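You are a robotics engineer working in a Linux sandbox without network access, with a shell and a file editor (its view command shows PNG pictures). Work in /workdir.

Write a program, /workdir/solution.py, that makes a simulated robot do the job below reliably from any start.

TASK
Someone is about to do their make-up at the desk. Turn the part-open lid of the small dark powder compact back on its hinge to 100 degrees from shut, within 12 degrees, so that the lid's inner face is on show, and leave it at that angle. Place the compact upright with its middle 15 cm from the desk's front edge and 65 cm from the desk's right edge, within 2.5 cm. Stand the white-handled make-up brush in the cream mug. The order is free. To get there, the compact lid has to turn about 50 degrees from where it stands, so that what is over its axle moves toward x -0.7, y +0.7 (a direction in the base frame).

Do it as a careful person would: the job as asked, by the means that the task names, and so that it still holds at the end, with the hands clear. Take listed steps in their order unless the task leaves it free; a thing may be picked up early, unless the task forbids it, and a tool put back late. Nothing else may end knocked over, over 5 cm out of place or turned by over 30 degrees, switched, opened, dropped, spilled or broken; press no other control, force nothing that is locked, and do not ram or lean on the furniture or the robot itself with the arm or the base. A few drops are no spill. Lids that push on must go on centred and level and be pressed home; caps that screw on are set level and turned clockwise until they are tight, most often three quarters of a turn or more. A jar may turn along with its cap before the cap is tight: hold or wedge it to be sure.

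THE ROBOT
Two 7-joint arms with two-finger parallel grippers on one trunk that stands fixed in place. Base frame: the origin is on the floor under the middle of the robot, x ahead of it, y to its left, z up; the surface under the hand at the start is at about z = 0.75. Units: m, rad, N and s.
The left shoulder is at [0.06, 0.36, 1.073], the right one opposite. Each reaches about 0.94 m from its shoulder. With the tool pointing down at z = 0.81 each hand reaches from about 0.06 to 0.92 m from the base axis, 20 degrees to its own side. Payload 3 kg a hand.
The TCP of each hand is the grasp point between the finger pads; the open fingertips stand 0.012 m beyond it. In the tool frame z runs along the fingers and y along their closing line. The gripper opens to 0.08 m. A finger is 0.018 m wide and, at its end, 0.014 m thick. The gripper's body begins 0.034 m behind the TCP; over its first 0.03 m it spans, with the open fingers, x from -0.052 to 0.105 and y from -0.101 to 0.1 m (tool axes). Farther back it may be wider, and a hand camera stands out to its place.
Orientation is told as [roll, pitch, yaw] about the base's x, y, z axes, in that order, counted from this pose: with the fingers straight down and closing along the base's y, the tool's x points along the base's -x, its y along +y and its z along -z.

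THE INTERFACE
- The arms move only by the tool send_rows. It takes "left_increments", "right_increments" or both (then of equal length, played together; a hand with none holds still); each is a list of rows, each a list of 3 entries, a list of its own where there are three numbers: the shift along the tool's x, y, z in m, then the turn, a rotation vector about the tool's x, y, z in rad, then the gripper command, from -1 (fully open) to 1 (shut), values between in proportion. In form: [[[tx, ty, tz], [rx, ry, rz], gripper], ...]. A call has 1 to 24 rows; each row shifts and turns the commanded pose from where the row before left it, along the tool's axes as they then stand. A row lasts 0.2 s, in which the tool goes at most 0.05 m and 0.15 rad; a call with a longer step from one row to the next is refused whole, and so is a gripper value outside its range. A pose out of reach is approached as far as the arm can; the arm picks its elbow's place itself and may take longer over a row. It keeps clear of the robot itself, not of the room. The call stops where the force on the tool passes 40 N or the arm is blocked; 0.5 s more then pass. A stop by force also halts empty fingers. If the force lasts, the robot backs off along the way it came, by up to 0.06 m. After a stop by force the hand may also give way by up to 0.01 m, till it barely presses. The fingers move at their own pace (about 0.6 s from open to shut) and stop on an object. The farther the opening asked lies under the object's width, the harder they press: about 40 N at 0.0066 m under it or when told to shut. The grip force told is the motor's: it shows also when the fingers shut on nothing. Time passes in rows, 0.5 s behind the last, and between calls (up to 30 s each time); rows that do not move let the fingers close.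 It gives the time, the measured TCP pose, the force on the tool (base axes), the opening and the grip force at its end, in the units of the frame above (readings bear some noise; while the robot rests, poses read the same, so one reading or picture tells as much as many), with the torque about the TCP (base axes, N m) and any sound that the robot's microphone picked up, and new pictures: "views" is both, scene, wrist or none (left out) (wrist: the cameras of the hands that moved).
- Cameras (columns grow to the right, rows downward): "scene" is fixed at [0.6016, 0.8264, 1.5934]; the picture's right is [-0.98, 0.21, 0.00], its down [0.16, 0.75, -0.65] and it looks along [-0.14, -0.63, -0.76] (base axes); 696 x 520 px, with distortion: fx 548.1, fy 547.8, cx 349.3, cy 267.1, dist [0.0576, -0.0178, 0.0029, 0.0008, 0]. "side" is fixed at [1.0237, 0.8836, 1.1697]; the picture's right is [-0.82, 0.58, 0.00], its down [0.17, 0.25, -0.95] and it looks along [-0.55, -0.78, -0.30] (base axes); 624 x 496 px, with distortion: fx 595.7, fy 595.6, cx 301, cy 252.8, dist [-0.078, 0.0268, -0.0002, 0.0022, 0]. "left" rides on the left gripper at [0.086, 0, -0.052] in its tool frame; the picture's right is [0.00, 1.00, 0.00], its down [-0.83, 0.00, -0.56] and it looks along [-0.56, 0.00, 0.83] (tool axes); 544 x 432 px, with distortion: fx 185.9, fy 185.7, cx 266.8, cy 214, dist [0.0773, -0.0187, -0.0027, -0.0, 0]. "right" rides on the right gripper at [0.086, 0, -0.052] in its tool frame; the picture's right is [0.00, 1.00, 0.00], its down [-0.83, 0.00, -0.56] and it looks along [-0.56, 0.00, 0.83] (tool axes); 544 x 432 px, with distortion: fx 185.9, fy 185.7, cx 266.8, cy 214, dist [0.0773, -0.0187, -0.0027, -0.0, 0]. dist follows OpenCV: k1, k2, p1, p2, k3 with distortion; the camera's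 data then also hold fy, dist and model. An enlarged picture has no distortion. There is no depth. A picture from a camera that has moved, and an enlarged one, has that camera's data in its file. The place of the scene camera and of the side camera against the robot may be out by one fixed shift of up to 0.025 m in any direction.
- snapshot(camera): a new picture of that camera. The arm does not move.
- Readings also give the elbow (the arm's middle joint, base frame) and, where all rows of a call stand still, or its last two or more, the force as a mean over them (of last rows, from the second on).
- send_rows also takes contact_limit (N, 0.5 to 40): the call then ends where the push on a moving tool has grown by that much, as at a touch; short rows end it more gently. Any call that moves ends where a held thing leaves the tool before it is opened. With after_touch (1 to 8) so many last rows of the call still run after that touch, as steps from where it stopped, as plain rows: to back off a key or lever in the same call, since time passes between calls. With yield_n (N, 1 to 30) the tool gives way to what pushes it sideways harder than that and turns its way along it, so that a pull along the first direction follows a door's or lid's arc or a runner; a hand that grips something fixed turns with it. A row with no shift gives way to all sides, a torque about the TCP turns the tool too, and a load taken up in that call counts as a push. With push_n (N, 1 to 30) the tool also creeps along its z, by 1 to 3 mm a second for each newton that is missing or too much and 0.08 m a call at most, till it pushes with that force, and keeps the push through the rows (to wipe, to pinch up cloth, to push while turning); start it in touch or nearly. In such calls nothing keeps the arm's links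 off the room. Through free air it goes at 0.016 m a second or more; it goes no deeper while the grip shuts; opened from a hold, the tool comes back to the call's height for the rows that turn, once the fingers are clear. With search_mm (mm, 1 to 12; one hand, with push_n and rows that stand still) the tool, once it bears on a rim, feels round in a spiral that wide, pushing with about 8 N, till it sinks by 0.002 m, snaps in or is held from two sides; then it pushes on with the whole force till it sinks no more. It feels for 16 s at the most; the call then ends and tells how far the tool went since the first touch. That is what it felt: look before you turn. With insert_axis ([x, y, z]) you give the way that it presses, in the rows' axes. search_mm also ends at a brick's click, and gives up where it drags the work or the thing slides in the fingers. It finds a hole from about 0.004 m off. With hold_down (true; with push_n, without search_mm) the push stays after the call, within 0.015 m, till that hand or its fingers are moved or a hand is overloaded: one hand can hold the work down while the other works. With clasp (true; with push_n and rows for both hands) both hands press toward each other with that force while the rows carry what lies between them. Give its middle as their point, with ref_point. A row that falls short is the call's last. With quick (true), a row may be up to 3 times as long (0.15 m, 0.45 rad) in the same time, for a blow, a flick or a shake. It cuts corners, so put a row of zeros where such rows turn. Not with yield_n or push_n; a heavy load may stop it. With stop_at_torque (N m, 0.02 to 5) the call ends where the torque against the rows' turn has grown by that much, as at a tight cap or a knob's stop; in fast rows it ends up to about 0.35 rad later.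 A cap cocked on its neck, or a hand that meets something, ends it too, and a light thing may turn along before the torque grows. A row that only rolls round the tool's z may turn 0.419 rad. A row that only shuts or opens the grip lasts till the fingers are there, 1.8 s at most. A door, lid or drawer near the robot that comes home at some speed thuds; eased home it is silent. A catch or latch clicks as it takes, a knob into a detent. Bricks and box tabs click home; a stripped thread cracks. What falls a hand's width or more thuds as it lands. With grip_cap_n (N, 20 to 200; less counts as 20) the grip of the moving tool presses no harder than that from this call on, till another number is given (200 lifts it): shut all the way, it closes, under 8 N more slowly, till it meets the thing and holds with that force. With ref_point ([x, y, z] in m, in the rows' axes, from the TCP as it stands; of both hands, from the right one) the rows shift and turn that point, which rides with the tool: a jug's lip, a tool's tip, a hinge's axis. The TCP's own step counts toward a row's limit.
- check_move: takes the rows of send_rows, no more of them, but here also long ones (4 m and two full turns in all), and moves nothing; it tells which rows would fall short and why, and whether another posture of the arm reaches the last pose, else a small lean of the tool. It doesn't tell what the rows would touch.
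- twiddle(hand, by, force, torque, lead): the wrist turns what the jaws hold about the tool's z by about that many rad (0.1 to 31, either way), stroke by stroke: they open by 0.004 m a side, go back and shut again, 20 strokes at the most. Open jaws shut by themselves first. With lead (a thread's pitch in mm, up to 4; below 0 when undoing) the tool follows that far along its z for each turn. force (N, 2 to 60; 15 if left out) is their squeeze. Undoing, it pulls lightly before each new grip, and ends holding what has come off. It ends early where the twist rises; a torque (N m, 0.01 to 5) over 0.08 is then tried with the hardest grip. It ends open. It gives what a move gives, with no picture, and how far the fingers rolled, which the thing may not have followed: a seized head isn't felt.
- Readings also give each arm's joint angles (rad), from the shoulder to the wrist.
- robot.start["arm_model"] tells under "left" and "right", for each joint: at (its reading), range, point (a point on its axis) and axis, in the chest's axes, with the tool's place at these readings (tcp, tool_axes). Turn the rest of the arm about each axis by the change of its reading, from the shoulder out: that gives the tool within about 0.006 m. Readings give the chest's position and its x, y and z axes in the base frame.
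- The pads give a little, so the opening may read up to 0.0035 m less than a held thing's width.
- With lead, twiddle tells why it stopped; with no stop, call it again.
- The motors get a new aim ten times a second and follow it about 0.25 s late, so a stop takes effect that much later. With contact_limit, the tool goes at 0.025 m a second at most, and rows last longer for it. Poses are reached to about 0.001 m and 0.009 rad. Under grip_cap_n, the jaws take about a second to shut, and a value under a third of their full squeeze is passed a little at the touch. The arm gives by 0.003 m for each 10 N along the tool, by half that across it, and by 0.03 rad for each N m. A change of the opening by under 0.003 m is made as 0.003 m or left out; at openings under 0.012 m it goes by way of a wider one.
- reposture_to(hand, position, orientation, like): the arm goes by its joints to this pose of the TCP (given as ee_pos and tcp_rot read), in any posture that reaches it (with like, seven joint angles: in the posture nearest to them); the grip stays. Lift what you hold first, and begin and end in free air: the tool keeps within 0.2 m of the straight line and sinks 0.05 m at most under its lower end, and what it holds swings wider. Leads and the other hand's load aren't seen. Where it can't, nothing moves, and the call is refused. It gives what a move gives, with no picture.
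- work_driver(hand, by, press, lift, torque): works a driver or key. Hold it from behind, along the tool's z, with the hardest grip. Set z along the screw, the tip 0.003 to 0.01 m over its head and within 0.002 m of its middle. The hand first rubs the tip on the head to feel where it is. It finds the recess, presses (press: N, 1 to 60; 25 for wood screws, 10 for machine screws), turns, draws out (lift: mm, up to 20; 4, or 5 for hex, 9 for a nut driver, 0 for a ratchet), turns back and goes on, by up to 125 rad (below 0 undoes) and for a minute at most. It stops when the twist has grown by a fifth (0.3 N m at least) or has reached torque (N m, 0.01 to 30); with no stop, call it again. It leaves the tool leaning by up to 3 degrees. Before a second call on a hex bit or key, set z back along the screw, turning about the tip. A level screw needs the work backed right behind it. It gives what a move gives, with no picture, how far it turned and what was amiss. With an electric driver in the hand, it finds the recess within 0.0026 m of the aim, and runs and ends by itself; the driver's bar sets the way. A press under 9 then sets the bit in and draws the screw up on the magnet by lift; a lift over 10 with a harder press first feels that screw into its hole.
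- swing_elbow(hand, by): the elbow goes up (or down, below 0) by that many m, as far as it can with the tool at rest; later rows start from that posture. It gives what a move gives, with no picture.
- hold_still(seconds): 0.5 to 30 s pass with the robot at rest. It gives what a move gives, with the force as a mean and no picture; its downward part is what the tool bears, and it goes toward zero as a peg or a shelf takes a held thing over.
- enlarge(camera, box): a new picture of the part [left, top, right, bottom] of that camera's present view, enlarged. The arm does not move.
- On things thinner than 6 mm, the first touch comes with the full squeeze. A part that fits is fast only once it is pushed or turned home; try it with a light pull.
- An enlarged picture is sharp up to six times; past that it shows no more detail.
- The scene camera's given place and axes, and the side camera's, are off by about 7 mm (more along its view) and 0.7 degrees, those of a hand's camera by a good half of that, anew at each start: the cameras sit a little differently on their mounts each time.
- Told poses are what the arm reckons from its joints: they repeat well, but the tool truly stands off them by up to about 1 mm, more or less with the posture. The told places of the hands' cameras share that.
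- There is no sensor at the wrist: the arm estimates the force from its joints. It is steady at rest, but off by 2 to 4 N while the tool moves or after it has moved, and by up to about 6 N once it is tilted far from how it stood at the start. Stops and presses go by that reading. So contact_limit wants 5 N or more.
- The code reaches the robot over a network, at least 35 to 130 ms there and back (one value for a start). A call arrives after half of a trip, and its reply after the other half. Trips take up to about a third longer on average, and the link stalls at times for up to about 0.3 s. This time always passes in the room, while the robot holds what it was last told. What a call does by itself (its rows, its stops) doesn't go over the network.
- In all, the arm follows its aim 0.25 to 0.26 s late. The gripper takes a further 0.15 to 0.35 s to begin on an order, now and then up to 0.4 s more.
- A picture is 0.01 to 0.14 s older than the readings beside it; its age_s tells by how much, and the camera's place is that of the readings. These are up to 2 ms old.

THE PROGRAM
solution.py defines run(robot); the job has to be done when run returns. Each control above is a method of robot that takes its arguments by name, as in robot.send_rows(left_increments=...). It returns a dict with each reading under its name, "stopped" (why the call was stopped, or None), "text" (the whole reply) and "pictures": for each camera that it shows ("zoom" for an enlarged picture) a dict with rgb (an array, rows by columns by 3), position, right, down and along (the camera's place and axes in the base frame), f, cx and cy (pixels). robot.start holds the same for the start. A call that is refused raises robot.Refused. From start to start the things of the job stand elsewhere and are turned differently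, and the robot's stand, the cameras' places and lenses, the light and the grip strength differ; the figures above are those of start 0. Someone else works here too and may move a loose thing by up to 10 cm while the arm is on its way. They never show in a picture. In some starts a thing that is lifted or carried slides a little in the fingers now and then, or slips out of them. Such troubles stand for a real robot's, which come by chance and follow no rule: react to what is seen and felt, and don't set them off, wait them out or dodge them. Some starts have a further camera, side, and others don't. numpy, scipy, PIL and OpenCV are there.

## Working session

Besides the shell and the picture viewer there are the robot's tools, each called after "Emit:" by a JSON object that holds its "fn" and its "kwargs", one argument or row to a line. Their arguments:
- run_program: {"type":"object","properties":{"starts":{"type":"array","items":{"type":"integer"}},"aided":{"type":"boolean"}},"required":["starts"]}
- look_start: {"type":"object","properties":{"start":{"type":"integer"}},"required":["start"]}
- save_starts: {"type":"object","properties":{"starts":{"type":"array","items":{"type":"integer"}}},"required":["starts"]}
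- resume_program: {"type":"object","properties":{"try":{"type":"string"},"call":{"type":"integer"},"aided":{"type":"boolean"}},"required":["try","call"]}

Start 0 reads:
clock: 0.0
left_ee_pos: [0.5162, 0.1719, 1.0777]
left_tcp_rot: [0.0, -0.002, 0.0]
left_force: [0.0, 0.0, 0.0]
left_moment: [0.0, 0.0, 0.0]
left_finger_gap: 0.0799
left_gripper_force: 0.1
left_joint angles: [0.298, -0.166, 0.089, 2.243, 0.017, 1.065, 0.379]
left_elbow: [0.0851, 0.3449, 1.398]
right_ee_pos: [0.5845, -0.2437, 1.1302]
right_tcp_rot: [0.0, 0.0, 0.0]
right_force: [0.0, 0.0, 0.0]
right_moment: [0.0, 0.0, 0.0]
right_finger_gap: 0.0799
right_gripper_force: 0.1
right_joint angles: [0.129, -0.068, 0.087, 1.997, 0.007, 1.215, 0.213]
right_elbow: [0.1188, -0.345, 1.3939]
chest position: [-0.0001, 0.0, 1.0732]
chest axes: [[1.0, -0.0002, 0.0], [0.0002, 1.0, 0.0], [0.0, 0.0, 1.0]]
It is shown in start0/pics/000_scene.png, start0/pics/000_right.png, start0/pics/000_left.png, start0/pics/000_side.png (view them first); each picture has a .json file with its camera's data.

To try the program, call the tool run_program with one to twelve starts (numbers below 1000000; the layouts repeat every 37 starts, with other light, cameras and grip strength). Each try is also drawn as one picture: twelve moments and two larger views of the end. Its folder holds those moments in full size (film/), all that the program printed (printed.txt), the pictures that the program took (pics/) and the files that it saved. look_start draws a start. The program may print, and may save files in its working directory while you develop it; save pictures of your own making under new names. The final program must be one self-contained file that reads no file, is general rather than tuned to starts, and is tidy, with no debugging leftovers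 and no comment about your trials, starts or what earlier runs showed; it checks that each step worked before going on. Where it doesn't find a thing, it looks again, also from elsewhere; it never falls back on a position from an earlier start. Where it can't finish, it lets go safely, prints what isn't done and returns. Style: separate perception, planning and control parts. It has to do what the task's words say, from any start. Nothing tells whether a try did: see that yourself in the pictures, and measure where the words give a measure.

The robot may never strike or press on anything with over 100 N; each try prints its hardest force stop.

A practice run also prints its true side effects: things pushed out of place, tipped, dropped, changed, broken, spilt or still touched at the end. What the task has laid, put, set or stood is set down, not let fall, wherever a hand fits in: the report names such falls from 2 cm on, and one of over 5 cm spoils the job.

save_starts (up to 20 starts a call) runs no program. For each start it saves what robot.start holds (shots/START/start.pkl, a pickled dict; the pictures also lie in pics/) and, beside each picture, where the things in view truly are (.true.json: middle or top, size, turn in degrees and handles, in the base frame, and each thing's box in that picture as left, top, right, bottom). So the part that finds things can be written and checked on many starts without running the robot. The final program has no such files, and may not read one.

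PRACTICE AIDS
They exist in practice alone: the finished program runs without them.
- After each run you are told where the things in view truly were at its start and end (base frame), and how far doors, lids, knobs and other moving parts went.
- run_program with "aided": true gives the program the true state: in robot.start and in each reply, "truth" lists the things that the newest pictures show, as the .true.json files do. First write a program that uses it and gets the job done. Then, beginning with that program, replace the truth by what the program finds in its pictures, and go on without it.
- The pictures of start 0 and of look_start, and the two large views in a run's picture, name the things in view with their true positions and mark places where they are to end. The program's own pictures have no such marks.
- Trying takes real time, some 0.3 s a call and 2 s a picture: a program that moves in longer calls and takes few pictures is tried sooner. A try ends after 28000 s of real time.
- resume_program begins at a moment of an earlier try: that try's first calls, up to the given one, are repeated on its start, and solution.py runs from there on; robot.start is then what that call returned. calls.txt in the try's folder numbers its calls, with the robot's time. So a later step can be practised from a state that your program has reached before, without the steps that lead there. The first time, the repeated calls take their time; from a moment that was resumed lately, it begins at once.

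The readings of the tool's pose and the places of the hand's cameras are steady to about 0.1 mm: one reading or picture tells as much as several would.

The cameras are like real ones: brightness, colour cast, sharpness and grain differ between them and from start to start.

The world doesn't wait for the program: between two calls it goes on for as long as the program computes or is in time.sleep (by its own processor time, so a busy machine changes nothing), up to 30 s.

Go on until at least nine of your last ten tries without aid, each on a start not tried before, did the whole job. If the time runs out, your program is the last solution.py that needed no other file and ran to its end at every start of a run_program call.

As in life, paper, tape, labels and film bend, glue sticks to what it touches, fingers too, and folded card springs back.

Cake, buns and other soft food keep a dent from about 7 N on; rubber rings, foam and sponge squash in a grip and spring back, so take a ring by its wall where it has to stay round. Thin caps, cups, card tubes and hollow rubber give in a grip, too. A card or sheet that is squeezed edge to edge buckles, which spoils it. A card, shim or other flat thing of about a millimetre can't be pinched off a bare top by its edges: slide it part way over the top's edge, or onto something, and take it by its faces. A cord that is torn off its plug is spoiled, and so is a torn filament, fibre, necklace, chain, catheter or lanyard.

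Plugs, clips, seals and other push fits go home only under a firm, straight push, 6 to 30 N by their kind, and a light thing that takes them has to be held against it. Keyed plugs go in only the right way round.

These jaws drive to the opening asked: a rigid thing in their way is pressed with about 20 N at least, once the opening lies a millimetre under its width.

```bash
cd /workdir; ls -laR . | head -60; for f in start0/pics/*.json; do echo $f; cat $f; echo; done; nproc; python3 -c "import cv2, scipy, numpy; print(cv2.__version__, scipy.__version__, numpy.__version__)"; pip list 2>/dev/null | head -50
```

```text
.:
total 16
drwxr-xr-x  4 agent agent 4096 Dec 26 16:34 .
drwxr-xr-x 22 root  root  4096 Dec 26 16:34 ..
drwxr-xr-x  2 agent agent 4096 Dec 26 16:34 pics
drwxr-xr-x  3 agent agent 4096 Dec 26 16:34 start0

./pics:
total 8
drwxr-xr-x 2 agent agent 4096 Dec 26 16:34 .
drwxr-xr-x 4 agent agent 4096 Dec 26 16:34 ..

./start0:
total 12
drwxr-xr-x 3 agent agent 4096 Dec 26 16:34 .
drwxr-xr-x 4 agent agent 4096 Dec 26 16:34 ..
drwxr-xr-x 2 agent agent 4096 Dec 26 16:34 pics

./start0/pics:
total 1440
drwxr-xr-x 2 agent agent   4096 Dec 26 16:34 .
drwxr-xr-x 3 agent agent   4096 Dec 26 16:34 ..
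-rw-r--r-- 1 agent agent    272 Jan  1  1970 000_left.json
-rw-r--r-- 1 agent agent 330202 Jan  1  1970 000_left.png
-rw-r--r-- 1 agent agent    269 Jan  1  1970 000_right.json
-rw-r--r-- 1 agent agent 320226 Jan  1  1970 000_right.png
-rw-r--r-- 1 agent agent    274 Jan  1  1970 000_scene.json
-rw-r--r-- 1 agent agent 437937 Jan  1  1970 000_scene.png
-rw-r--r-- 1 agent agent    275 Jan  1  1970 000_side.json
-rw-r--r-- 1 agent agent 354443 Jan  1  1970 000_side.png
start0/pics/000_left.json
{"position": [0.4294, 0.1717, 1.1287], "right": [0.001, 1.0, -0.001], "down": [0.8272, -0.0003, 0.5619], "along": [0.5619, -0.0013, -0.8272], "f": 185.9, "cx": 266.8, "cy": 214.0, "fy": 185.7, "dist": [0.0773, -0.0187, -0.0027, -0.0, 0], "model": "radial", "age_s": 0.019}
start0/pics/000_right.json
{"position": [0.4982, -0.2436, 1.1824], "right": [0.0018, 1.0, -0.0], "down": [0.828, -0.0014, 0.5609], "along": [0.5609, -0.001, -0.828], "f": 185.9, "cx": 266.8, "cy": 214.0, "fy": 185.7, "dist": [0.0773, -0.0187, -0.0027, -0.0, 0], "model": "radial", "age_s": 0.018}
start0/pics/000_scene.json
{"position": [0.6016, 0.8264, 1.5934], "right": [-0.9775, 0.211, 0.0], "down": [0.161, 0.7459, -0.6463], "along": [-0.1364, -0.6317, -0.7631], "f": 548.1, "cx": 349.3, "cy": 267.1, "fy": 547.8, "dist": [0.0576, -0.0178, 0.0029, 0.0008, 0], "model": "radial", "age_s": 0.092}
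start0/pics/000_side.json
{"position": [1.0237, 0.8836, 1.1697], "right": [-0.8171, 0.5765, 0.0], "down": [0.1733, 0.2456, -0.9538], "along": [-0.5498, -0.7793, -0.3005], "f": 595.7, "cx": 301.0, "cy": 252.8, "fy": 595.6, "dist": [-0.078, 0.0268, -0.0002, 0.0022, 0], "model": "radial", "age_s": 0.07}
2
4.12.0 1.16.1 2.3.5
```

View /workdir/start0/pics/000_scene.png

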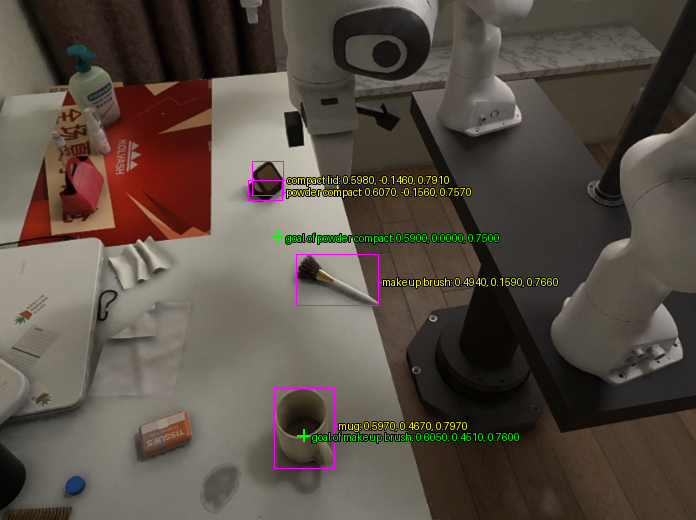

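View /workdir/start0/pics/000_right.png

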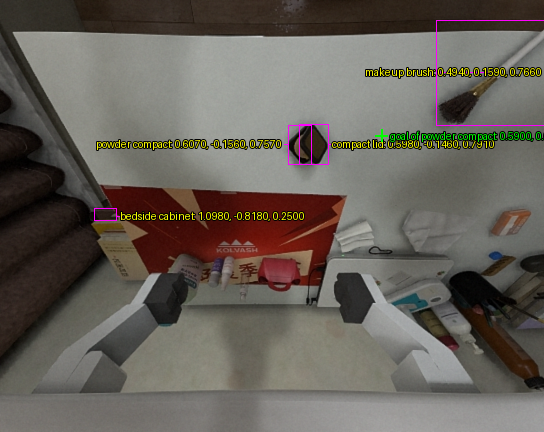

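View /workdir/start0/pics/000_left.png

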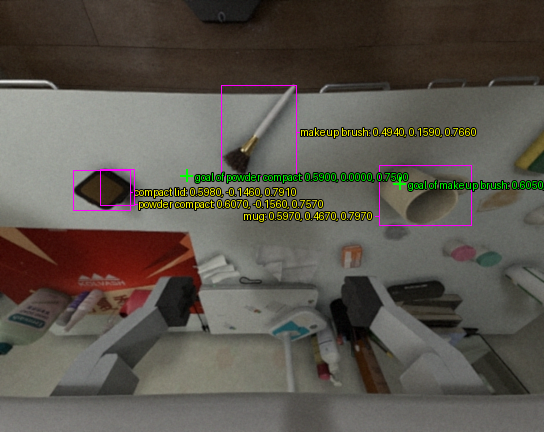

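View /workdir/start0/pics/000_side.png

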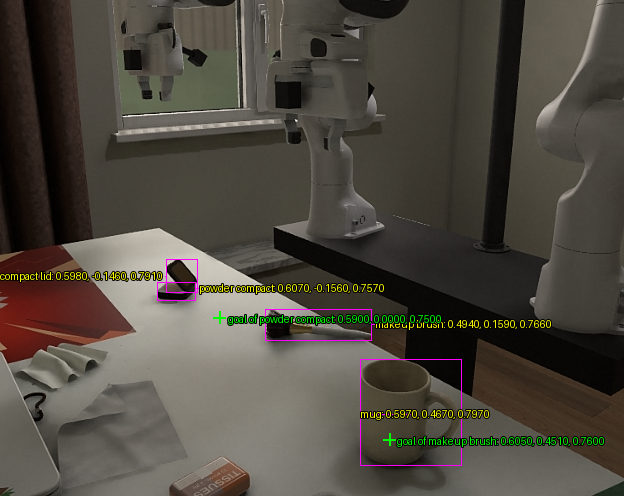

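Emit:
{"fn": "save_starts", "kwargs": {
  "starts": [0,1,2,3,4,5,6,7,8,9,10,11,12,13,14,15,16,17,18,19]
}}

```text
shots/0: start.pkl, pics/000_scene.true.json, pics/000_right.true.json, pics/000_left.true.json, pics/000_side.true.json
shots/1: start.pkl, pics/000_scene.true.json, pics/000_right.true.json, pics/000_left.true.json, pics/000_side.true.json
shots/2: start.pkl, pics/000_scene.true.json, pics/000_right.true.json, pics/000_left.true.json, pics/000_side.true.json
shots/3: start.pkl, pics/000_scene.true.json, pics/000_right.true.json, pics/000_left.true.json, pics/000_side.true.json
shots/4: start.pkl, pics/000_scene.true.json, pics/000_right.true.json, pics/000_left.true.json, pics/000_side.true.json
shots/5: start.pkl, pics/000_scene.true.json, pics/000_right.true.json, pics/000_left.true.json, pics/000_side.true.json
shots/6: start.pkl, pics/000_scene.true.json, pics/000_right.true.json, pics/000_left.true.json, pics/000_side.true.json
shots/7: start.pkl, pics/000_scene.true.json, pics/000_right.true.json, pics/000_left.true.json, pics/000_side.true.json
shots/8: start.pkl, pics/000_scene.true.json, pics/000_right.true.json, pics/000_left.true.json, pics/000_side.true.json
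shots/9: start.pkl, pics/000_scene.true.json, pics/000_right.true.json, pics/000_left.true.json, pics/000_side.true.json
shots/10: start.pkl, pics/000_scene.true.json, pics/000_right.true.json, pics/000_left.true.json, pics/000_side.true.json
shots/11: start.pkl, pics/000_scene.true.json, pics/000_right.true.json, pics/000_left.true.json, pics/000_side.true.json
shots/12: start.pkl, pics/000_scene.true.json, pics/000_right.true.json, pics/000_left.true.json, pics/000_side.true.json
shots/13: start.pkl, pics/000_scene.true.json, pics/000_right.true.json, pics/000_left.true.json, pics/000_side.true.json
shots/14: start.pkl, pics/000_scene.true.json, pics/000_right.true.json, pics/000_left.true.json, pics/000_side.true.json
shots/15: start.pkl, pics/000_scene.true.json, pics/000_right.true.json, pics/000_left.true.json, pics/000_side.true.json
shots/16: start.pkl, pics/000_scene.true.json, pics/000_right.true.json, pics/000_left.true.json, pics/000_side.true.json
shots/17: start.pkl, pics/000_scene.true.json, pics/000_right.true.json, pics/000_left.true.json, pics/000_side.true.json
shots/18: start.pkl, pics/000_scene.true.json, pics/000_right.true.json, pics/000_left.true.json, pics/000_side.true.json
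shots/19: start.pkl, pics/000_scene.true.json, pics/000_right.true.json, pics/000_left.true.json, pics/000_side.true.json
```

```bash
cd /workdir; ls shots/0 shots/0/pics; for f in shots/0/pics/*.true.json; do echo $f; cat $f; echo; done; python3 -c "
import pickle
d=pickle.load(open('shots/0/start.pkl','rb'))
for k,v in d.items():
    if k=='pictures':
        for c,p in v.items(): print(c,{a:(b.shape if hasattr(b,'shape') and b.ndim>1 else b) for a,b in p.items()})
    else: print(k,repr(v))
"; pip list 2>/dev/null; python3 -V; free -g
```

```text
shots/0:
pics
start.pkl

shots/0/pics:
000_left.json
000_left.png
000_left.true.json
000_right.json
000_right.png
000_right.true.json
000_scene.json
000_scene.png
000_scene.true.json
000_side.json
000_side.png
000_side.true.json
shots/0/pics/000_left.true.json
{"time_s": 0.0, "things": [{"name": "compact lid", "centre": [0.598, -0.146, 0.791], "handles": [[0.611, -0.161, 0.814]], "moves": "turns", "axis": [-0.73, -0.68, 0.0], "pivot": [0.586, -0.133, 0.764], "now": 49.9, "shut_open": [0.0, 115.0], "box": [73, 170, 130, 210]}, {"name": "powder compact", "centre": [0.607, -0.156, 0.757], "size": [0.062, 0.062, 0.014], "yaw": 43.0, "tilt": 0, "foot_top_z": [0.75, 0.764], "box": [100, 169, 134, 205]}, {"name": "desk front", "top": [0.57, -0.02, 0.75], "size": [1.16, 0.23], "yaw": -90.0}, {"name": "makeup brush", "centre": [0.494, 0.159, 0.766], "size": [0.173, 0.031, 0.031], "yaw": -41.0, "tilt": 0, "foot_top_z": [0.75, 0.781], "box": [221, 85, 296, 176]}, {"name": "mug", "centre": [0.597, 0.467, 0.797], "size": [0.116, 0.078, 0.095], "yaw": 115.0, "tilt": 0, "foot_top_z": [0.75, 0.845], "handles": [[0.574, 0.515, 0.805]], "box": [379, 165, 471, 225]}, {"name": "bedside cabinet", "centre": [1.098, -0.818, 0.25], "size": [0.3, 0.3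, 0.5], "yaw": -90.0, "tilt": 0, "foot_top_z": [0.0, 0.5]}]}
shots/0/pics/000_right.true.json
{"time_s": 0.0, "things": [{"name": "compact lid", "centre": [0.598, -0.146, 0.791], "handles": [[0.611, -0.161, 0.814]], "moves": "turns", "axis": [-0.73, -0.68, 0.0], "pivot": [0.586, -0.133, 0.764], "now": 49.9, "shut_open": [0.0, 115.0], "box": [299, 124, 328, 164]}, {"name": "powder compact", "centre": [0.607, -0.156, 0.757], "size": [0.062, 0.062, 0.014], "yaw": 43.0, "tilt": 0, "foot_top_z": [0.75, 0.764], "box": [288, 125, 311, 164]}, {"name": "desk front", "top": [0.57, -0.02, 0.75], "size": [1.16, 0.23], "yaw": -90.0}, {"name": "makeup brush", "centre": [0.494, 0.159, 0.766], "size": [0.173, 0.031, 0.031], "yaw": -41.0, "tilt": 0, "foot_top_z": [0.75, 0.781], "box": [436, 20, 558, 125]}, {"name": "mug", "centre": [0.597, 0.467, 0.797], "size": [0.116, 0.078, 0.095], "yaw": 115.0, "tilt": 0, "foot_top_z": [0.75, 0.845], "handles": [[0.574, 0.515, 0.805]]}, {"name": "bedside cabinet", "centre": [1.098, -0.818, 0.25], "size": [0.3, 0.3, 0.5], "yaw": -90.0, "tilt": 0, "foot_top_z": [0.0, 0.5], "box": [94, 208, 116, 220]}]}
shots/0/pics/000_scene.true.json
{"time_s": 0.0, "things": [{"name": "compact lid", "centre": [0.598, -0.146, 0.791], "handles": [[0.611, -0.161, 0.814]], "moves": "turns", "axis": [-0.73, -0.68, 0.0], "pivot": [0.586, -0.133, 0.764], "now": 49.9, "shut_open": [0.0, 115.0], "box": [252, 161, 283, 195]}, {"name": "powder compact", "centre": [0.607, -0.156, 0.757], "size": [0.062, 0.062, 0.014], "yaw": 43.0, "tilt": 0, "foot_top_z": [0.75, 0.764], "box": [248, 180, 282, 200]}, {"name": "desk front", "top": [0.57, -0.02, 0.75], "size": [1.16, 0.23], "yaw": -90.0}, {"name": "makeup brush", "centre": [0.494, 0.159, 0.766], "size": [0.173, 0.031, 0.031], "yaw":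 -41.0, "tilt": 0, "foot_top_z": [0.75, 0.781], "box": [296, 254, 378, 305]}, {"name": "mug", "centre": [0.597, 0.467, 0.797], "size": [0.116, 0.078, 0.095], "yaw": 115.0, "tilt": 0, "foot_top_z": [0.75, 0.845], "handles": [[0.574, 0.515, 0.805]], "box": [274, 388, 334, 468]}, {"name": "bedside cabinet", "centre": [1.098, -0.818, 0.25], "size": [0.3, 0.3, 0.5], "yaw": -90.0, "tilt": 0, "foot_top_z": [0.0, 0.5]}]}
shots/0/pics/000_side.true.json
{"time_s": 0.0, "things": [{"name": "compact lid", "centre": [0.598, -0.146, 0.791], "handles": [[0.611, -0.161, 0.814]], "moves": "turns", "axis": [-0.73, -0.68, 0.0], "pivot": [0.586, -0.133, 0.764], "now": 49.9, "shut_open": [0.0, 115.0], "box": [166, 259, 197, 292]}, {"name": "powder compact", "centre": [0.607, -0.156, 0.757], "size": [0.062, 0.062, 0.014], "yaw": 43.0, "tilt": 0, "foot_top_z": [0.75, 0.764], "box": [157, 282, 195, 300]}, {"name": "desk front", "top": [0.57, -0.02, 0.75], "size": [1.16, 0.23], "yaw": -90.0}, {"name": "makeup brush", "centre": [0.494, 0.159, 0.766], "size": [0.173, 0.031, 0.031], "yaw": -41.0, "tilt": 0, "foot_top_z": [0.75, 0.781], "box": [265, 309, 371, 340]}, {"name": "mug", "centre": [0.597, 0.467, 0.797], "size": [0.116, 0.078, 0.095], "yaw": 115.0, "tilt": 0, "foot_top_z": [0.75, 0.845], "handles": [[0.574, 0.515, 0.805]], "box": [360, 359, 461, 465]}, {"name": "bedside cabinet", "centre": [1.098, -0.818, 0.25], "size": [0.3, 0.3, 0.5], "yaw": -90.0, "tilt": 0, "foot_top_z": [0.0, 0.5]}]}
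stopped None
text 'clock: 0.0\nleft_ee_pos: [0.5162, 0.1719, 1.0777]\nleft_tcp_rot: [0.0, -0.002, 0.0]\nleft_force: [0.0, 0.0, 0.0]\nleft_moment: [0.0, 0.0, 0.0]\nleft_finger_gap: 0.0799\nleft_gripper_force: 0.1\nleft_joint angles: [0.298, -0.166, 0.089, 2.243, 0.017, 1.065, 0.379]\nleft_elbow: [0.0851, 0.3449, 1.398]\nright_ee_pos: [0.5845, -0.2437, 1.1302]\nright_tcp_rot: [0.0, 0.0, 0.0]\nright_force: [0.0, 0.0, 0.0]\nright_moment: [0.0, 0.0, 0.0]\nright_finger_gap: 0.0799\nright_gripper_force: 0.1\nright_joint angles: [0.129, -0.068, 0.087, 1.997, 0.007, 1.215, 0.213]\nright_elbow: [0.1188, -0.345, 1.3939]\nchest position: [-0.0001, 0.0, 1.0732]\nchest axes: [[1.0, -0.0002, 0.0], [0.0002, 1.0, 0.0], [0.0, 0.0, 1.0]]'
clock 0.0
left_ee_pos [0.5162, 0.1719, 1.0777]
left_tcp_rot [0.0, -0.002, 0.0]
left_force [0.0, 0.0, 0.0]
left_moment [0.0, 0.0, 0.0]
left_finger_gap 0.0799
left_gripper_force 0.1
left_joint angles [0.298, -0.166, 0.089, 2.243, 0.017, 1.065, 0.379]
left_elbow [0.0851, 0.3449, 1.398]
right_ee_pos [0.5845, -0.2437, 1.1302]
right_tcp_rot [0.0, 0.0, 0.0]
right_force [0.0, 0.0, 0.0]
right_moment [0.0, 0.0, 0.0]
right_finger_gap 0.0799
right_gripper_force 0.1
right_joint angles [0.129, -0.068, 0.087, 1.997, 0.007, 1.215, 0.213]
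right_elbow [0.1188, -0.345, 1.3939]
chest position [-0.0001, 0.0, 1.0732]
chest axes [[1.0, -0.0002, 0.0], [0.0002, 1.0, 0.0], [0.0, 0.0, 1.0]]
scene {'position': array([0.6016, 0.8264, 1.5934]), 'right': array([-0.9775,  0.211 ,  0.    ]), 'down': array([ 0.161 ,  0.7459, -0.6463]), 'along': array([-0.1364, -0.6317, -0.7631]), 'f': 548.1, 'cx': 349.3, 'cy': 267.1, 'fy': 547.8, 'dist': array([ 0.0576, -0.0178,  0.0029,  0.0008,  0.    ]), 'model': 'radial', 'age_s': 0.092, 'rgb': (520, 696, 3)}
right {'position': array([ 0.4982, -0.2436,  1.1824]), 'right': array([ 0.0018,  1.    , -0.    ]), 'down': array([ 0.828 , -0.0014,  0.5609]), 'along': array([ 0.5609, -0.001 , -0.828 ]), 'f': 185.9, 'cx': 266.8, 'cy': 214.0, 'fy': 185.7, 'dist': array([ 0.0773, -0.0187, -0.0027, -0.    ,  0.    ]), 'model': 'radial', 'age_s': 0.018, 'rgb': (432, 544, 3)}
left {'position': array([0.4294, 0.1717, 1.1287]), 'right': array([ 0.001,  1.   , -0.001]), 'down': array([ 8.272e-01, -3.000e-04,  5.619e-01]), 'along': array([ 0.5619, -0.0013, -0.8272]), 'f': 185.9, 'cx': 266.8, 'cy': 214.0, 'fy': 185.7, 'dist': array([ 0.0773, -0.0187, -0.0027, -0.    ,  0.    ]), 'model': 'radial', 'age_s': 0.019, 'rgb': (432, 544, 3)}
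side {'position': array([1.0237, 0.8836, 1.1697]), 'right': array([-0.8171,  0.5765,  0.    ]), 'down': array([ 0.1733,  0.2456, -0.9538]), 'along': array([-0.5498, -0.7793, -0.3005]), 'f': 595.7, 'cx': 301.0, 'cy': 252.8, 'fy': 595.6, 'dist': array([-0.078 ,  0.0268, -0.0002,  0.0022,  0.    ]), 'model': 'radial', 'age_s': 0.07, 'rgb': (496, 624, 3)}
arm_model {'left': {'at': [0.29793, -0.1665, 0.08954, 2.24188, 0.01728, 1.06448, 0.37874], 'range': [[-2.86234, 2.86234], [-1.72788, 1.72788], [-2.86234, 2.86234], [0.10472, 3.03687], [-2.86234, 2.86234], [-0.57596, 3.12414], [-3.64774, 2.07694]], 'point': [[0.06, 0.36, 0.0], [0.06, 0.36, 0.0], [0.0099, 0.3754, 0.3116], [0.0852, 0.3445, 0.3252], [0.4341, 0.2045, 0.2116], [0.4341, 0.2045, 0.2116], [0.516, 0.1719, 0.1047]], 'axis': [[0.0, 0.0, -1.0], [0.2935, 0.956, 0.0], [0.1584, -0.0486, -0.9862], [0.3766, 0.9262, 0.0148], [-0.8133, 0.323, 0.484], [0.3689, 0.9295, -0.0004], [-0.0009, 0.0008, 1.0]], 'slides': [False, False, False, False, False, False, False], 'tcp': [0.5161, 0.1719, 0.0047], 'tool_axes': [[-1.0, -0.0009, -0.0009], [-0.0009, 1.0, -0.0008], [0.0009, -0.0008, -1.0]]}, 'right': {'at': [0.12863, -0.06859, 0.08727, 1.99596, 0.00628, 1.21405, 0.2138], 'range': [[-2.86234, 2.86234], [-1.72788, 1.72788], [-2.86234, 2.86234], [0.10472, 3.03687], [-2.86234, 2.86234], [-0.57596, 3.12414], [-3.64774, 2.07694]], 'point': [[0.06, -0.36, 0.0], [0.06, -0.36, 0.0], [0.0385, -0.3628, 0.3153], [0.1189, -0.3451, 0.3209], [0.4986, -0.2622, 0.2641], [0.4986, -0.2622, 0.2641], [0.5846, -0.2436, 0.1571]], 'axis': [[0.0, 0.0, 1.0], [-0.1283, 0.9917, 0.0], [-0.068, -0.0088, 0.9976], [-0.2141, 0.9768, -0.006], [0.9158, 0.1986, -0.3492], [-0.212, 0.9773, -0.0001], [-0.0001, -0.0001, -1.0]], 'slides': [False, False, False, False, False,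 False, False], 'tcp': [0.5846, -0.2436, 0.0571], 'tool_axes': [[-1.0, 0.0002, 0.0001], [0.0002, 1.0, -0.0001], [-0.0001, -0.0001, -1.0]]}}
Python 3.13.15
               total        used        free      shared  buff/cache   available
Mem:               3           0           3           0           0           3
Swap:              0           0           0
```

Emit:
{"fn": "save_starts", "kwargs": {
  "starts": [20,21,22,23,24,25,26,27,28,29,30,31,32,33,34,35,36,37,38,39]
}}

```text
shots/20: start.pkl, pics/000_scene.true.json, pics/000_right.true.json, pics/000_left.true.json, pics/000_side.true.json
shots/21: start.pkl, pics/000_scene.true.json, pics/000_right.true.json, pics/000_left.true.json, pics/000_side.true.json
shots/22: start.pkl, pics/000_scene.true.json, pics/000_right.true.json, pics/000_left.true.json, pics/000_side.true.json
shots/23: start.pkl, pics/000_scene.true.json, pics/000_right.true.json, pics/000_left.true.json, pics/000_side.true.json
shots/24: start.pkl, pics/000_scene.true.json, pics/000_right.true.json, pics/000_left.true.json, pics/000_side.true.json
shots/25: start.pkl, pics/000_scene.true.json, pics/000_right.true.json, pics/000_left.true.json, pics/000_side.true.json
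shots/26: start.pkl, pics/000_scene.true.json, pics/000_right.true.json, pics/000_left.true.json, pics/000_side.true.json
shots/27: start.pkl, pics/000_scene.true.json, pics/000_right.true.json, pics/000_left.true.json, pics/000_side.true.json
shots/28: start.pkl, pics/000_scene.true.json, pics/000_right.true.json, pics/000_left.true.json, pics/000_side.true.json
shots/29: start.pkl, pics/000_scene.true.json, pics/000_right.true.json, pics/000_left.true.json, pics/000_side.true.json
shots/30: start.pkl, pics/000_scene.true.json, pics/000_right.true.json, pics/000_left.true.json, pics/000_side.true.json
shots/31: start.pkl, pics/000_scene.true.json, pics/000_right.true.json, pics/000_left.true.json, pics/000_side.true.json
shots/32: start.pkl, pics/000_scene.true.json, pics/000_right.true.json, pics/000_left.true.json, pics/000_side.true.json
shots/33: start.pkl, pics/000_scene.true.json, pics/000_right.true.json, pics/000_left.true.json, pics/000_side.true.json
shots/34: start.pkl, pics/000_scene.true.json, pics/000_right.true.json, pics/000_left.true.json, pics/000_side.true.json
shots/35: start.pkl, pics/000_scene.true.json, pics/000_right.true.json, pics/000_left.true.json, pics/000_side.true.json
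shots/36: start.pkl, pics/000_scene.true.json, pics/000_right.true.json, pics/000_left.true.json, pics/000_side.true.json
shots/37: start.pkl, pics/000_scene.true.json, pics/000_right.true.json, pics/000_left.true.json, pics/000_side.true.json
shots/38: start.pkl, pics/000_scene.true.json, pics/000_right.true.json, pics/000_left.true.json, pics/000_side.true.json
shots/39: start.pkl, pics/000_scene.true.json, pics/000_right.true.json, pics/000_left.true.json, pics/000_side.true.json
```

```bash
cd /workdir; cat > tabul.py <<'E'
import json,pickle,glob,os,sys
for s in sorted(int(x) for x in os.listdir('shots')):
    d=pickle.load(open(f'shots/{s}/start.pkl','rb'))
    T={}
    for f in glob.glob(f'shots/{s}/pics/*.true.json'):
        for t in json.load(open(f))['things']: T[t['name']]=t
    c=T['powder compact'];l=T['compact lid'];b=T['makeup brush'];m=T['mug'];k=T['desk front']
    print(s,'C',c['centre'][:2],c['yaw'],c['size'],'lid',l['now'],l['axis'][:2],'B',b['centre'],b['yaw'],b['size'][:2],'M',m['centre'][:2],m['yaw'],m['size'],'D',k['top'],k['size'],k['yaw'],list(d['pictures']), [n for n in T if n not in('powder compact','compact lid','makeup brush','mug','desk front','bedside cabinet')])
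E
python3 tabul.py
```

```text
0 C [0.607, -0.156] 43.0 [0.062, 0.062, 0.014] lid 49.9 [-0.73, -0.68] B [0.494, 0.159, 0.766] -41.0 [0.173, 0.031] M [0.597, 0.467] 115.0 [0.116, 0.078, 0.095] D [0.57, -0.02, 0.75] [1.16, 0.23] -90.0 ['scene', 'right', 'left', 'side'] []
1 C [0.721, -0.117] -141.0 [0.062, 0.062, 0.014] lid 49.9 [0.77, 0.64] B [0.552, 0.183, 0.766] 123.0 [0.173, 0.031] M [0.589, 0.337] 174.0 [0.116, 0.078, 0.095] D [0.62, -0.07, 0.75] [1.16, 0.23] -90.0 ['scene', 'right', 'left', 'side'] []
2 C [0.615, -0.131] -82.0 [0.062, 0.062, 0.014] lid 49.9 [-0.13, 0.99] B [0.489, 0.117, 0.766] 57.0 [0.173, 0.031] M [0.667, 0.241] -93.0 [0.116, 0.078, 0.095] D [0.57, -0.07, 0.75] [1.16, 0.23] -90.0 ['scene', 'right', 'left', 'side'] ['pocket tissue pack']
3 C [0.717, -0.245] -156.0 [0.062, 0.062, 0.014] lid 49.9 [0.91, 0.41] B [0.661, 0.26, 0.766] 51.0 [0.173, 0.031] M [0.609, 0.442] 73.0 [0.116, 0.078, 0.095] D [0.62, -0.02, 0.75] [1.16, 0.23] -90.0 ['scene', 'right', 'left', 'side'] ['right desk drawer']
4 C [0.67, -0.229] 161.0 [0.062, 0.062, 0.014] lid 49.9 [0.94, -0.33] B [0.649, 0.016, 0.766] -10.0 [0.173, 0.031] M [0.607, 0.338] 143.0 [0.116, 0.078, 0.095] D [0.62, -0.12, 0.75] [1.16, 0.23] -90.0 ['scene', 'right', 'left', 'side'] []
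5 C [0.789, -0.173] 116.0 [0.062, 0.062, 0.014] lid 49.9 [0.44, -0.9] B [0.661, 0.286, 0.766] 80.0 [0.173, 0.031] M [0.582, 0.132] 178.0 [0.116, 0.078, 0.095] D [0.67, -0.02, 0.75] [1.16, 0.23] -90.0 ['scene', 'right', 'left', 'side'] []
6 C [0.75, -0.004] -35.0 [0.062, 0.062, 0.014] lid 49.9 [-0.82, 0.58] B [0.593, 0.15, 0.766] 121.0 [0.173, 0.031] M [0.743, 0.258] 90.0 [0.116, 0.078, 0.095] D [0.67, -0.07, 0.75] [1.16, 0.23] -90.0 ['scene', 'right', 'left', 'side'] []
7 C [0.727, -0.043] 120.0 [0.062, 0.062, 0.014] lid 49.9 [0.49, -0.87] B [0.605, 0.236, 0.766] -101.0 [0.173, 0.031] M [0.73, 0.357] -26.0 [0.116, 0.078, 0.095] D [0.62, -0.02, 0.75] [1.16, 0.23] -90.0 ['scene', 'right', 'left', 'side'] []
8 C [0.683, -0.119] -115.0 [0.062, 0.062, 0.014] lid 49.9 [0.43, 0.9] B [0.701, 0.133, 0.766] -48.0 [0.173, 0.031] M [0.524, 0.218] -95.0 [0.116, 0.078, 0.095] D [0.62, -0.07, 0.75] [1.16, 0.23] -90.0 ['scene', 'right', 'left', 'side'] ['tissue', 'pocket tissue pack', 'left desk drawer']
9 C [0.655, -0.095] 89.0 [0.062, 0.062, 0.014] lid 49.9 [-0.01, -1.0] B [0.5, 0.075, 0.766] -123.0 [0.173, 0.031] M [0.509, 0.245] -172.0 [0.116, 0.078, 0.095] D [0.57, -0.07, 0.75] [1.16, 0.23] -90.0 ['scene', 'right', 'left', 'side'] ['pocket tissue pack']
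10 C [0.682, -0.233] -6.0 [0.062, 0.062, 0.014] lid 49.9 [-0.99, 0.1] B [0.468, 0.073, 0.766] 83.0 [0.173, 0.031] M [0.651, 0.336] 7.0 [0.116, 0.078, 0.095] D [0.57, -0.12, 0.75] [1.16, 0.23] -90.0 ['scene', 'right', 'left', 'side'] ['pocket tissue pack']
11 C [0.668, -0.32] 61.0 [0.062, 0.062, 0.014] lid 49.9 [-0.48, -0.87] B [0.572, 0.021, 0.766] 23.0 [0.173, 0.031] M [0.738, 0.322] 28.0 [0.116, 0.078, 0.095] D [0.62, -0.12, 0.75] [1.16, 0.23] -90.0 ['scene', 'right', 'left', 'side'] []
12 C [0.762, -0.09] 77.0 [0.062, 0.062, 0.014] lid 49.9 [-0.22, -0.98] B [0.637, 0.041, 0.766] -174.0 [0.173, 0.031] M [0.722, 0.193] 72.0 [0.116, 0.078, 0.095] D [0.67, -0.12, 0.75] [1.16, 0.23] -90.0 ['scene', 'right', 'left', 'side'] []
13 C [0.702, -0.258] -115.0 [0.062, 0.062, 0.014] lid 49.9 [0.43, 0.9] B [0.546, -0.021, 0.766] -74.0 [0.173, 0.031] M [0.698, 0.334] 34.0 [0.116, 0.078, 0.095] D [0.62, -0.07, 0.75] [1.16, 0.23] -90.0 ['scene', 'right', 'left', 'side'] ['tissue', 'pocket tissue pack', 'left desk drawer']
14 C [0.739, -0.046] -88.0 [0.062, 0.062, 0.014] lid 49.9 [-0.04, 1.0] B [0.719, -0.19, 0.766] 83.0 [0.173, 0.031] M [0.746, 0.184] -73.0 [0.116, 0.078, 0.095] D [0.62, -0.12, 0.75] [1.16, 0.23] -90.0 ['scene', 'right', 'left', 'side'] ['pocket tissue pack', 'tissue', 'left desk drawer']
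15 C [0.79, -0.105] 117.0 [0.062, 0.062, 0.014] lid 49.9 [0.46, -0.89] B [0.743, 0.095, 0.766] -157.0 [0.173, 0.031] M [0.604, 0.347] -102.0 [0.116, 0.078, 0.095] D [0.67, -0.07, 0.75] [1.16, 0.23] -90.0 ['scene', 'right', 'left', 'side'] []
16 C [0.691, -0.331] 78.0 [0.062, 0.062, 0.014] lid 49.9 [-0.21, -0.98] B [0.612, -0.026, 0.766] -1.0 [0.173, 0.031] M [0.677, 0.301] 128.0 [0.116, 0.078, 0.095] D [0.62, -0.12, 0.75] [1.16, 0.23] -90.0 ['scene', 'right', 'left', 'side'] []
17 C [0.751, 0.012] -169.0 [0.062, 0.062, 0.014] lid 49.9 [0.98, 0.19] B [0.709, 0.118, 0.766] 177.0 [0.173, 0.031] M [0.759, 0.236] -55.0 [0.116, 0.078, 0.095] D [0.67, -0.07, 0.75] [1.16, 0.23] -90.0 ['scene', 'right', 'left', 'side'] []
18 C [0.708, -0.243] -58.0 [0.062, 0.062, 0.014] lid 49.9 [-0.53, 0.85] B [0.73, 0.006, 0.766] -79.0 [0.173, 0.031] M [0.563, 0.281] 50.0 [0.116, 0.078, 0.095] D [0.62, -0.02, 0.75] [1.16, 0.23] -90.0 ['scene', 'right', 'left', 'side'] []
19 C [0.632, 0.031] -36.0 [0.062, 0.062, 0.014] lid 49.9 [-0.81, 0.59] B [0.544, 0.201, 0.766] -98.0 [0.173, 0.031] M [0.601, 0.348] 3.0 [0.116, 0.078, 0.095] D [0.57, -0.07, 0.75] [1.16, 0.23] -90.0 ['scene', 'right', 'left', 'side'] []
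20 C [0.701, -0.248] -99.0 [0.062, 0.062, 0.014] lid 49.9 [0.16, 0.99] B [0.774, -0.001, 0.766] 75.0 [0.173, 0.031] M [0.696, 0.302] 155.0 [0.116, 0.078, 0.095] D [0.67, -0.07, 0.75] [1.16, 0.23] -90.0 ['scene', 'right', 'left', 'side'] []
21 C [0.632, -0.146] 26.0 [0.062, 0.062, 0.014] lid 49.9 [-0.9, -0.44] B [0.486, 0.033, 0.766] 76.0 [0.173, 0.031] M [0.511, 0.207] 85.0 [0.116, 0.078, 0.095] D [0.57, -0.07, 0.75] [1.16, 0.23] -90.0 ['scene', 'right', 'left', 'side'] []
22 C [0.756, -0.02] -158.0 [0.062, 0.062, 0.014] lid 49.9 [0.93, 0.37] B [0.682, 0.191, 0.766] -21.0 [0.173, 0.031] M [0.751, 0.319] -97.0 [0.116, 0.078, 0.095] D [0.67, -0.07, 0.75] [1.16, 0.23] -90.0 ['scene', 'right', 'left', 'side'] []
23 C [0.721, -0.094] -154.0 [0.062, 0.062, 0.014] lid 49.9 [0.9, 0.45] B [0.639, 0.174, 0.766] 118.0 [0.173, 0.031] M [0.633, 0.378] 128.0 [0.116, 0.078, 0.095] D [0.62, -0.07, 0.75] [1.16, 0.23] -90.0 ['scene', 'right', 'left', 'side'] ['pocket tissue pack', 'tissue', 'left desk drawer']
24 C [0.682, -0.048] 122.0 [0.062, 0.062, 0.014] lid 49.9 [0.54, -0.84] B [0.577, 0.104, 0.766] 173.0 [0.173, 0.031] M [0.475, 0.242] -86.0 [0.116, 0.078, 0.095] D [0.57, -0.02, 0.75] [1.16, 0.23] -90.0 ['scene', 'right', 'left', 'side'] []
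25 C [0.68, -0.134] -61.0 [0.062, 0.062, 0.014] lid 49.9 [-0.48, 0.88] B [0.572, 0.081, 0.766] 141.0 [0.173, 0.031] M [0.563, 0.313] -157.0 [0.116, 0.078, 0.095] D [0.62, -0.07, 0.75] [1.16, 0.23] -90.0 ['scene', 'right', 'left', 'side'] []
26 C [0.701, -0.188] 95.0 [0.062, 0.062, 0.014] lid 49.9 [0.08, -1.0] B [0.687, 0.135, 0.766] -134.0 [0.173, 0.031] M [0.67, 0.328] 31.0 [0.116, 0.078, 0.095] D [0.67, -0.02, 0.75] [1.16, 0.23] -90.0 ['scene', 'right', 'left', 'side'] []
27 C [0.608, -0.315] 84.0 [0.062, 0.062, 0.014] lid 49.9 [-0.11, -0.99] B [0.589, 0.081, 0.766] 12.0 [0.173, 0.031] M [0.535, 0.342] 108.0 [0.116, 0.078, 0.095] D [0.57, -0.07, 0.75] [1.16, 0.23] -90.0 ['scene', 'right', 'left', 'side'] ['tissue']
28 C [0.707, -0.085] -113.0 [0.062, 0.062, 0.014] lid 49.9 [0.39, 0.92] B [0.631, 0.136, 0.766] 24.0 [0.173, 0.031] M [0.656, 0.457] -144.0 [0.116, 0.078, 0.095] D [0.62, -0.02, 0.75] [1.16, 0.23] -90.0 ['scene', 'right', 'left', 'side'] []
29 C [0.667, -0.101] 94.0 [0.062, 0.062, 0.014] lid 49.9 [0.07, -1.0] B [0.539, 0.137, 0.766] -140.0 [0.173, 0.031] M [0.49, 0.304] -4.0 [0.116, 0.078, 0.095] D [0.57, -0.02, 0.75] [1.16, 0.23] -90.0 ['scene', 'right', 'left', 'side'] ['pocket tissue pack', 'tissue', 'left desk drawer']
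30 C [0.764, -0.15] 125.0 [0.062, 0.062, 0.014] lid 49.9 [0.58, -0.82] B [0.702, 0.182, 0.766] -142.0 [0.173, 0.031] M [0.762, 0.396] 19.0 [0.116, 0.078, 0.095] D [0.67, -0.07, 0.75] [1.16, 0.23] -90.0 ['scene', 'right', 'left', 'side'] []
31 C [0.679, -0.056] -178.0 [0.062, 0.062, 0.014] lid 49.9 [1.0, 0.03] B [0.567, 0.082, 0.766] 114.0 [0.173, 0.031] M [0.488, 0.313] 152.0 [0.116, 0.078, 0.095] D [0.57, -0.12, 0.75] [1.16, 0.23] -90.0 ['scene', 'right', 'left', 'side'] ['pocket tissue pack']
32 C [0.661, -0.225] 143.0 [0.062, 0.062, 0.014] lid 49.9 [0.8, -0.6] B [0.511, 0.129, 0.766] 98.0 [0.173, 0.031] M [0.659, 0.38] 14.0 [0.116, 0.078, 0.095] D [0.62, -0.12, 0.75] [1.16, 0.23] -90.0 ['scene', 'right', 'left', 'side'] []
33 C [0.737, -0.225] 169.0 [0.062, 0.062, 0.014] lid 49.9 [0.98, -0.19] B [0.622, 0.199, 0.766] -119.0 [0.173, 0.031] M [0.779, 0.12] 89.0 [0.116, 0.078, 0.095] D [0.67, -0.07, 0.75] [1.16, 0.23] -90.0 ['scene', 'right', 'left', 'side'] []
34 C [0.68, -0.15] -90.0 [0.062, 0.062, 0.014] lid 49.9 [0.0, 1.0] B [0.571, 0.105, 0.766] 144.0 [0.173, 0.031] M [0.555, 0.354] -40.0 [0.116, 0.078, 0.095] D [0.62, -0.02, 0.75] [1.16, 0.23] -90.0 ['scene', 'right', 'left', 'side'] ['pocket tissue pack', 'left desk drawer', 'tissue']
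35 C [0.654, -0.142] -98.0 [0.062, 0.062, 0.014] lid 49.9 [0.14, 0.99] B [0.732, 0.036, 0.766] 68.0 [0.173, 0.031] M [0.566, 0.099] 83.0 [0.116, 0.078, 0.095] D [0.62, -0.07, 0.75] [1.16, 0.23] -90.0 ['scene', 'right', 'left', 'side'] ['right desk drawer']
36 C [0.73, -0.005] 75.0 [0.062, 0.062, 0.014] lid 49.9 [-0.26, -0.97] B [0.517, -0.059, 0.766] 82.0 [0.173, 0.031] M [0.652, 0.42] 170.0 [0.116, 0.078, 0.095] D [0.62, -0.07, 0.75] [1.16, 0.23] -90.0 ['scene', 'right', 'left', 'side'] []
37 C [0.607, -0.156] 43.0 [0.062, 0.062, 0.014] lid 49.9 [-0.73, -0.68] B [0.494, 0.159, 0.766] -41.0 [0.173, 0.031] M [0.597, 0.467] 115.0 [0.116, 0.078, 0.095] D [0.57, -0.02, 0.75] [1.16, 0.23] -90.0 ['scene', 'right', 'left', 'side'] []
38 C [0.721, -0.117] -141.0 [0.062, 0.062, 0.014] lid 49.9 [0.77, 0.64] B [0.552, 0.183, 0.766] 123.0 [0.173, 0.031] M [0.589, 0.337] 174.0 [0.116, 0.078, 0.095] D [0.62, -0.07, 0.75] [1.16, 0.23] -90.0 ['scene', 'right', 'left', 'side'] []
39 C [0.615, -0.131] -82.0 [0.062, 0.062, 0.014] lid 49.9 [-0.13, 0.99] B [0.489, 0.117, 0.766] 57.0 [0.173, 0.031] M [0.667, 0.241] -93.0 [0.116, 0.078, 0.095] D [0.57, -0.07, 0.75] [1.16, 0.23] -90.0 ['scene', 'right', 'left', 'side'] ['pocket tissue pack']
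```

```bash
cd /workdir; cat > mont.py <<'E'
import sys,cv2,numpy as np
def mont(files,out,cols,scale=1.0,labels=None):
    ims=[]
    for i,f in enumerate(files):
        im=cv2.imread(f) if isinstance(f,str) else f.copy()
        if scale!=1: im=cv2.resize(im,None,fx=scale,fy=scale,interpolation=cv2.INTER_AREA if scale<1 else cv2.INTER_CUBIC)
        cv2.putText(im,labels[i] if labels else (f if isinstance(f,str) else str(i)),(4,14),0,0.45,(0,255,255),1)
        ims.append(im)
    h=max(i.shape[0] for i in ims);w=max(i.shape[1] for i in ims)
    rows=(len(ims)+cols-1)//cols
    o=np.zeros((rows*h,cols*w,3),np.uint8)
    for k,im in enumerate(ims): o[(k//cols)*h:(k//cols)*h+im.shape[0],(k%cols)*w:(k%cols)*w+im.shape[1]]=im
    cv2.imwrite(out,o)
if __name__=='__main__':
    mont(sys.argv[4:],sys.argv[1],int(sys.argv[2]),float(sys.argv[3]))
E
mkdir -p v; python3 mont.py v/a.png 3 0.8 shots/{1,2,3,5,8,11,14,18,24}/pics/000_scene.png;  python3 mont.py v/b.png 3 1 shots/{1,2,3,5,8,11}/pics/000_right.png
```

```text
(no output)
```

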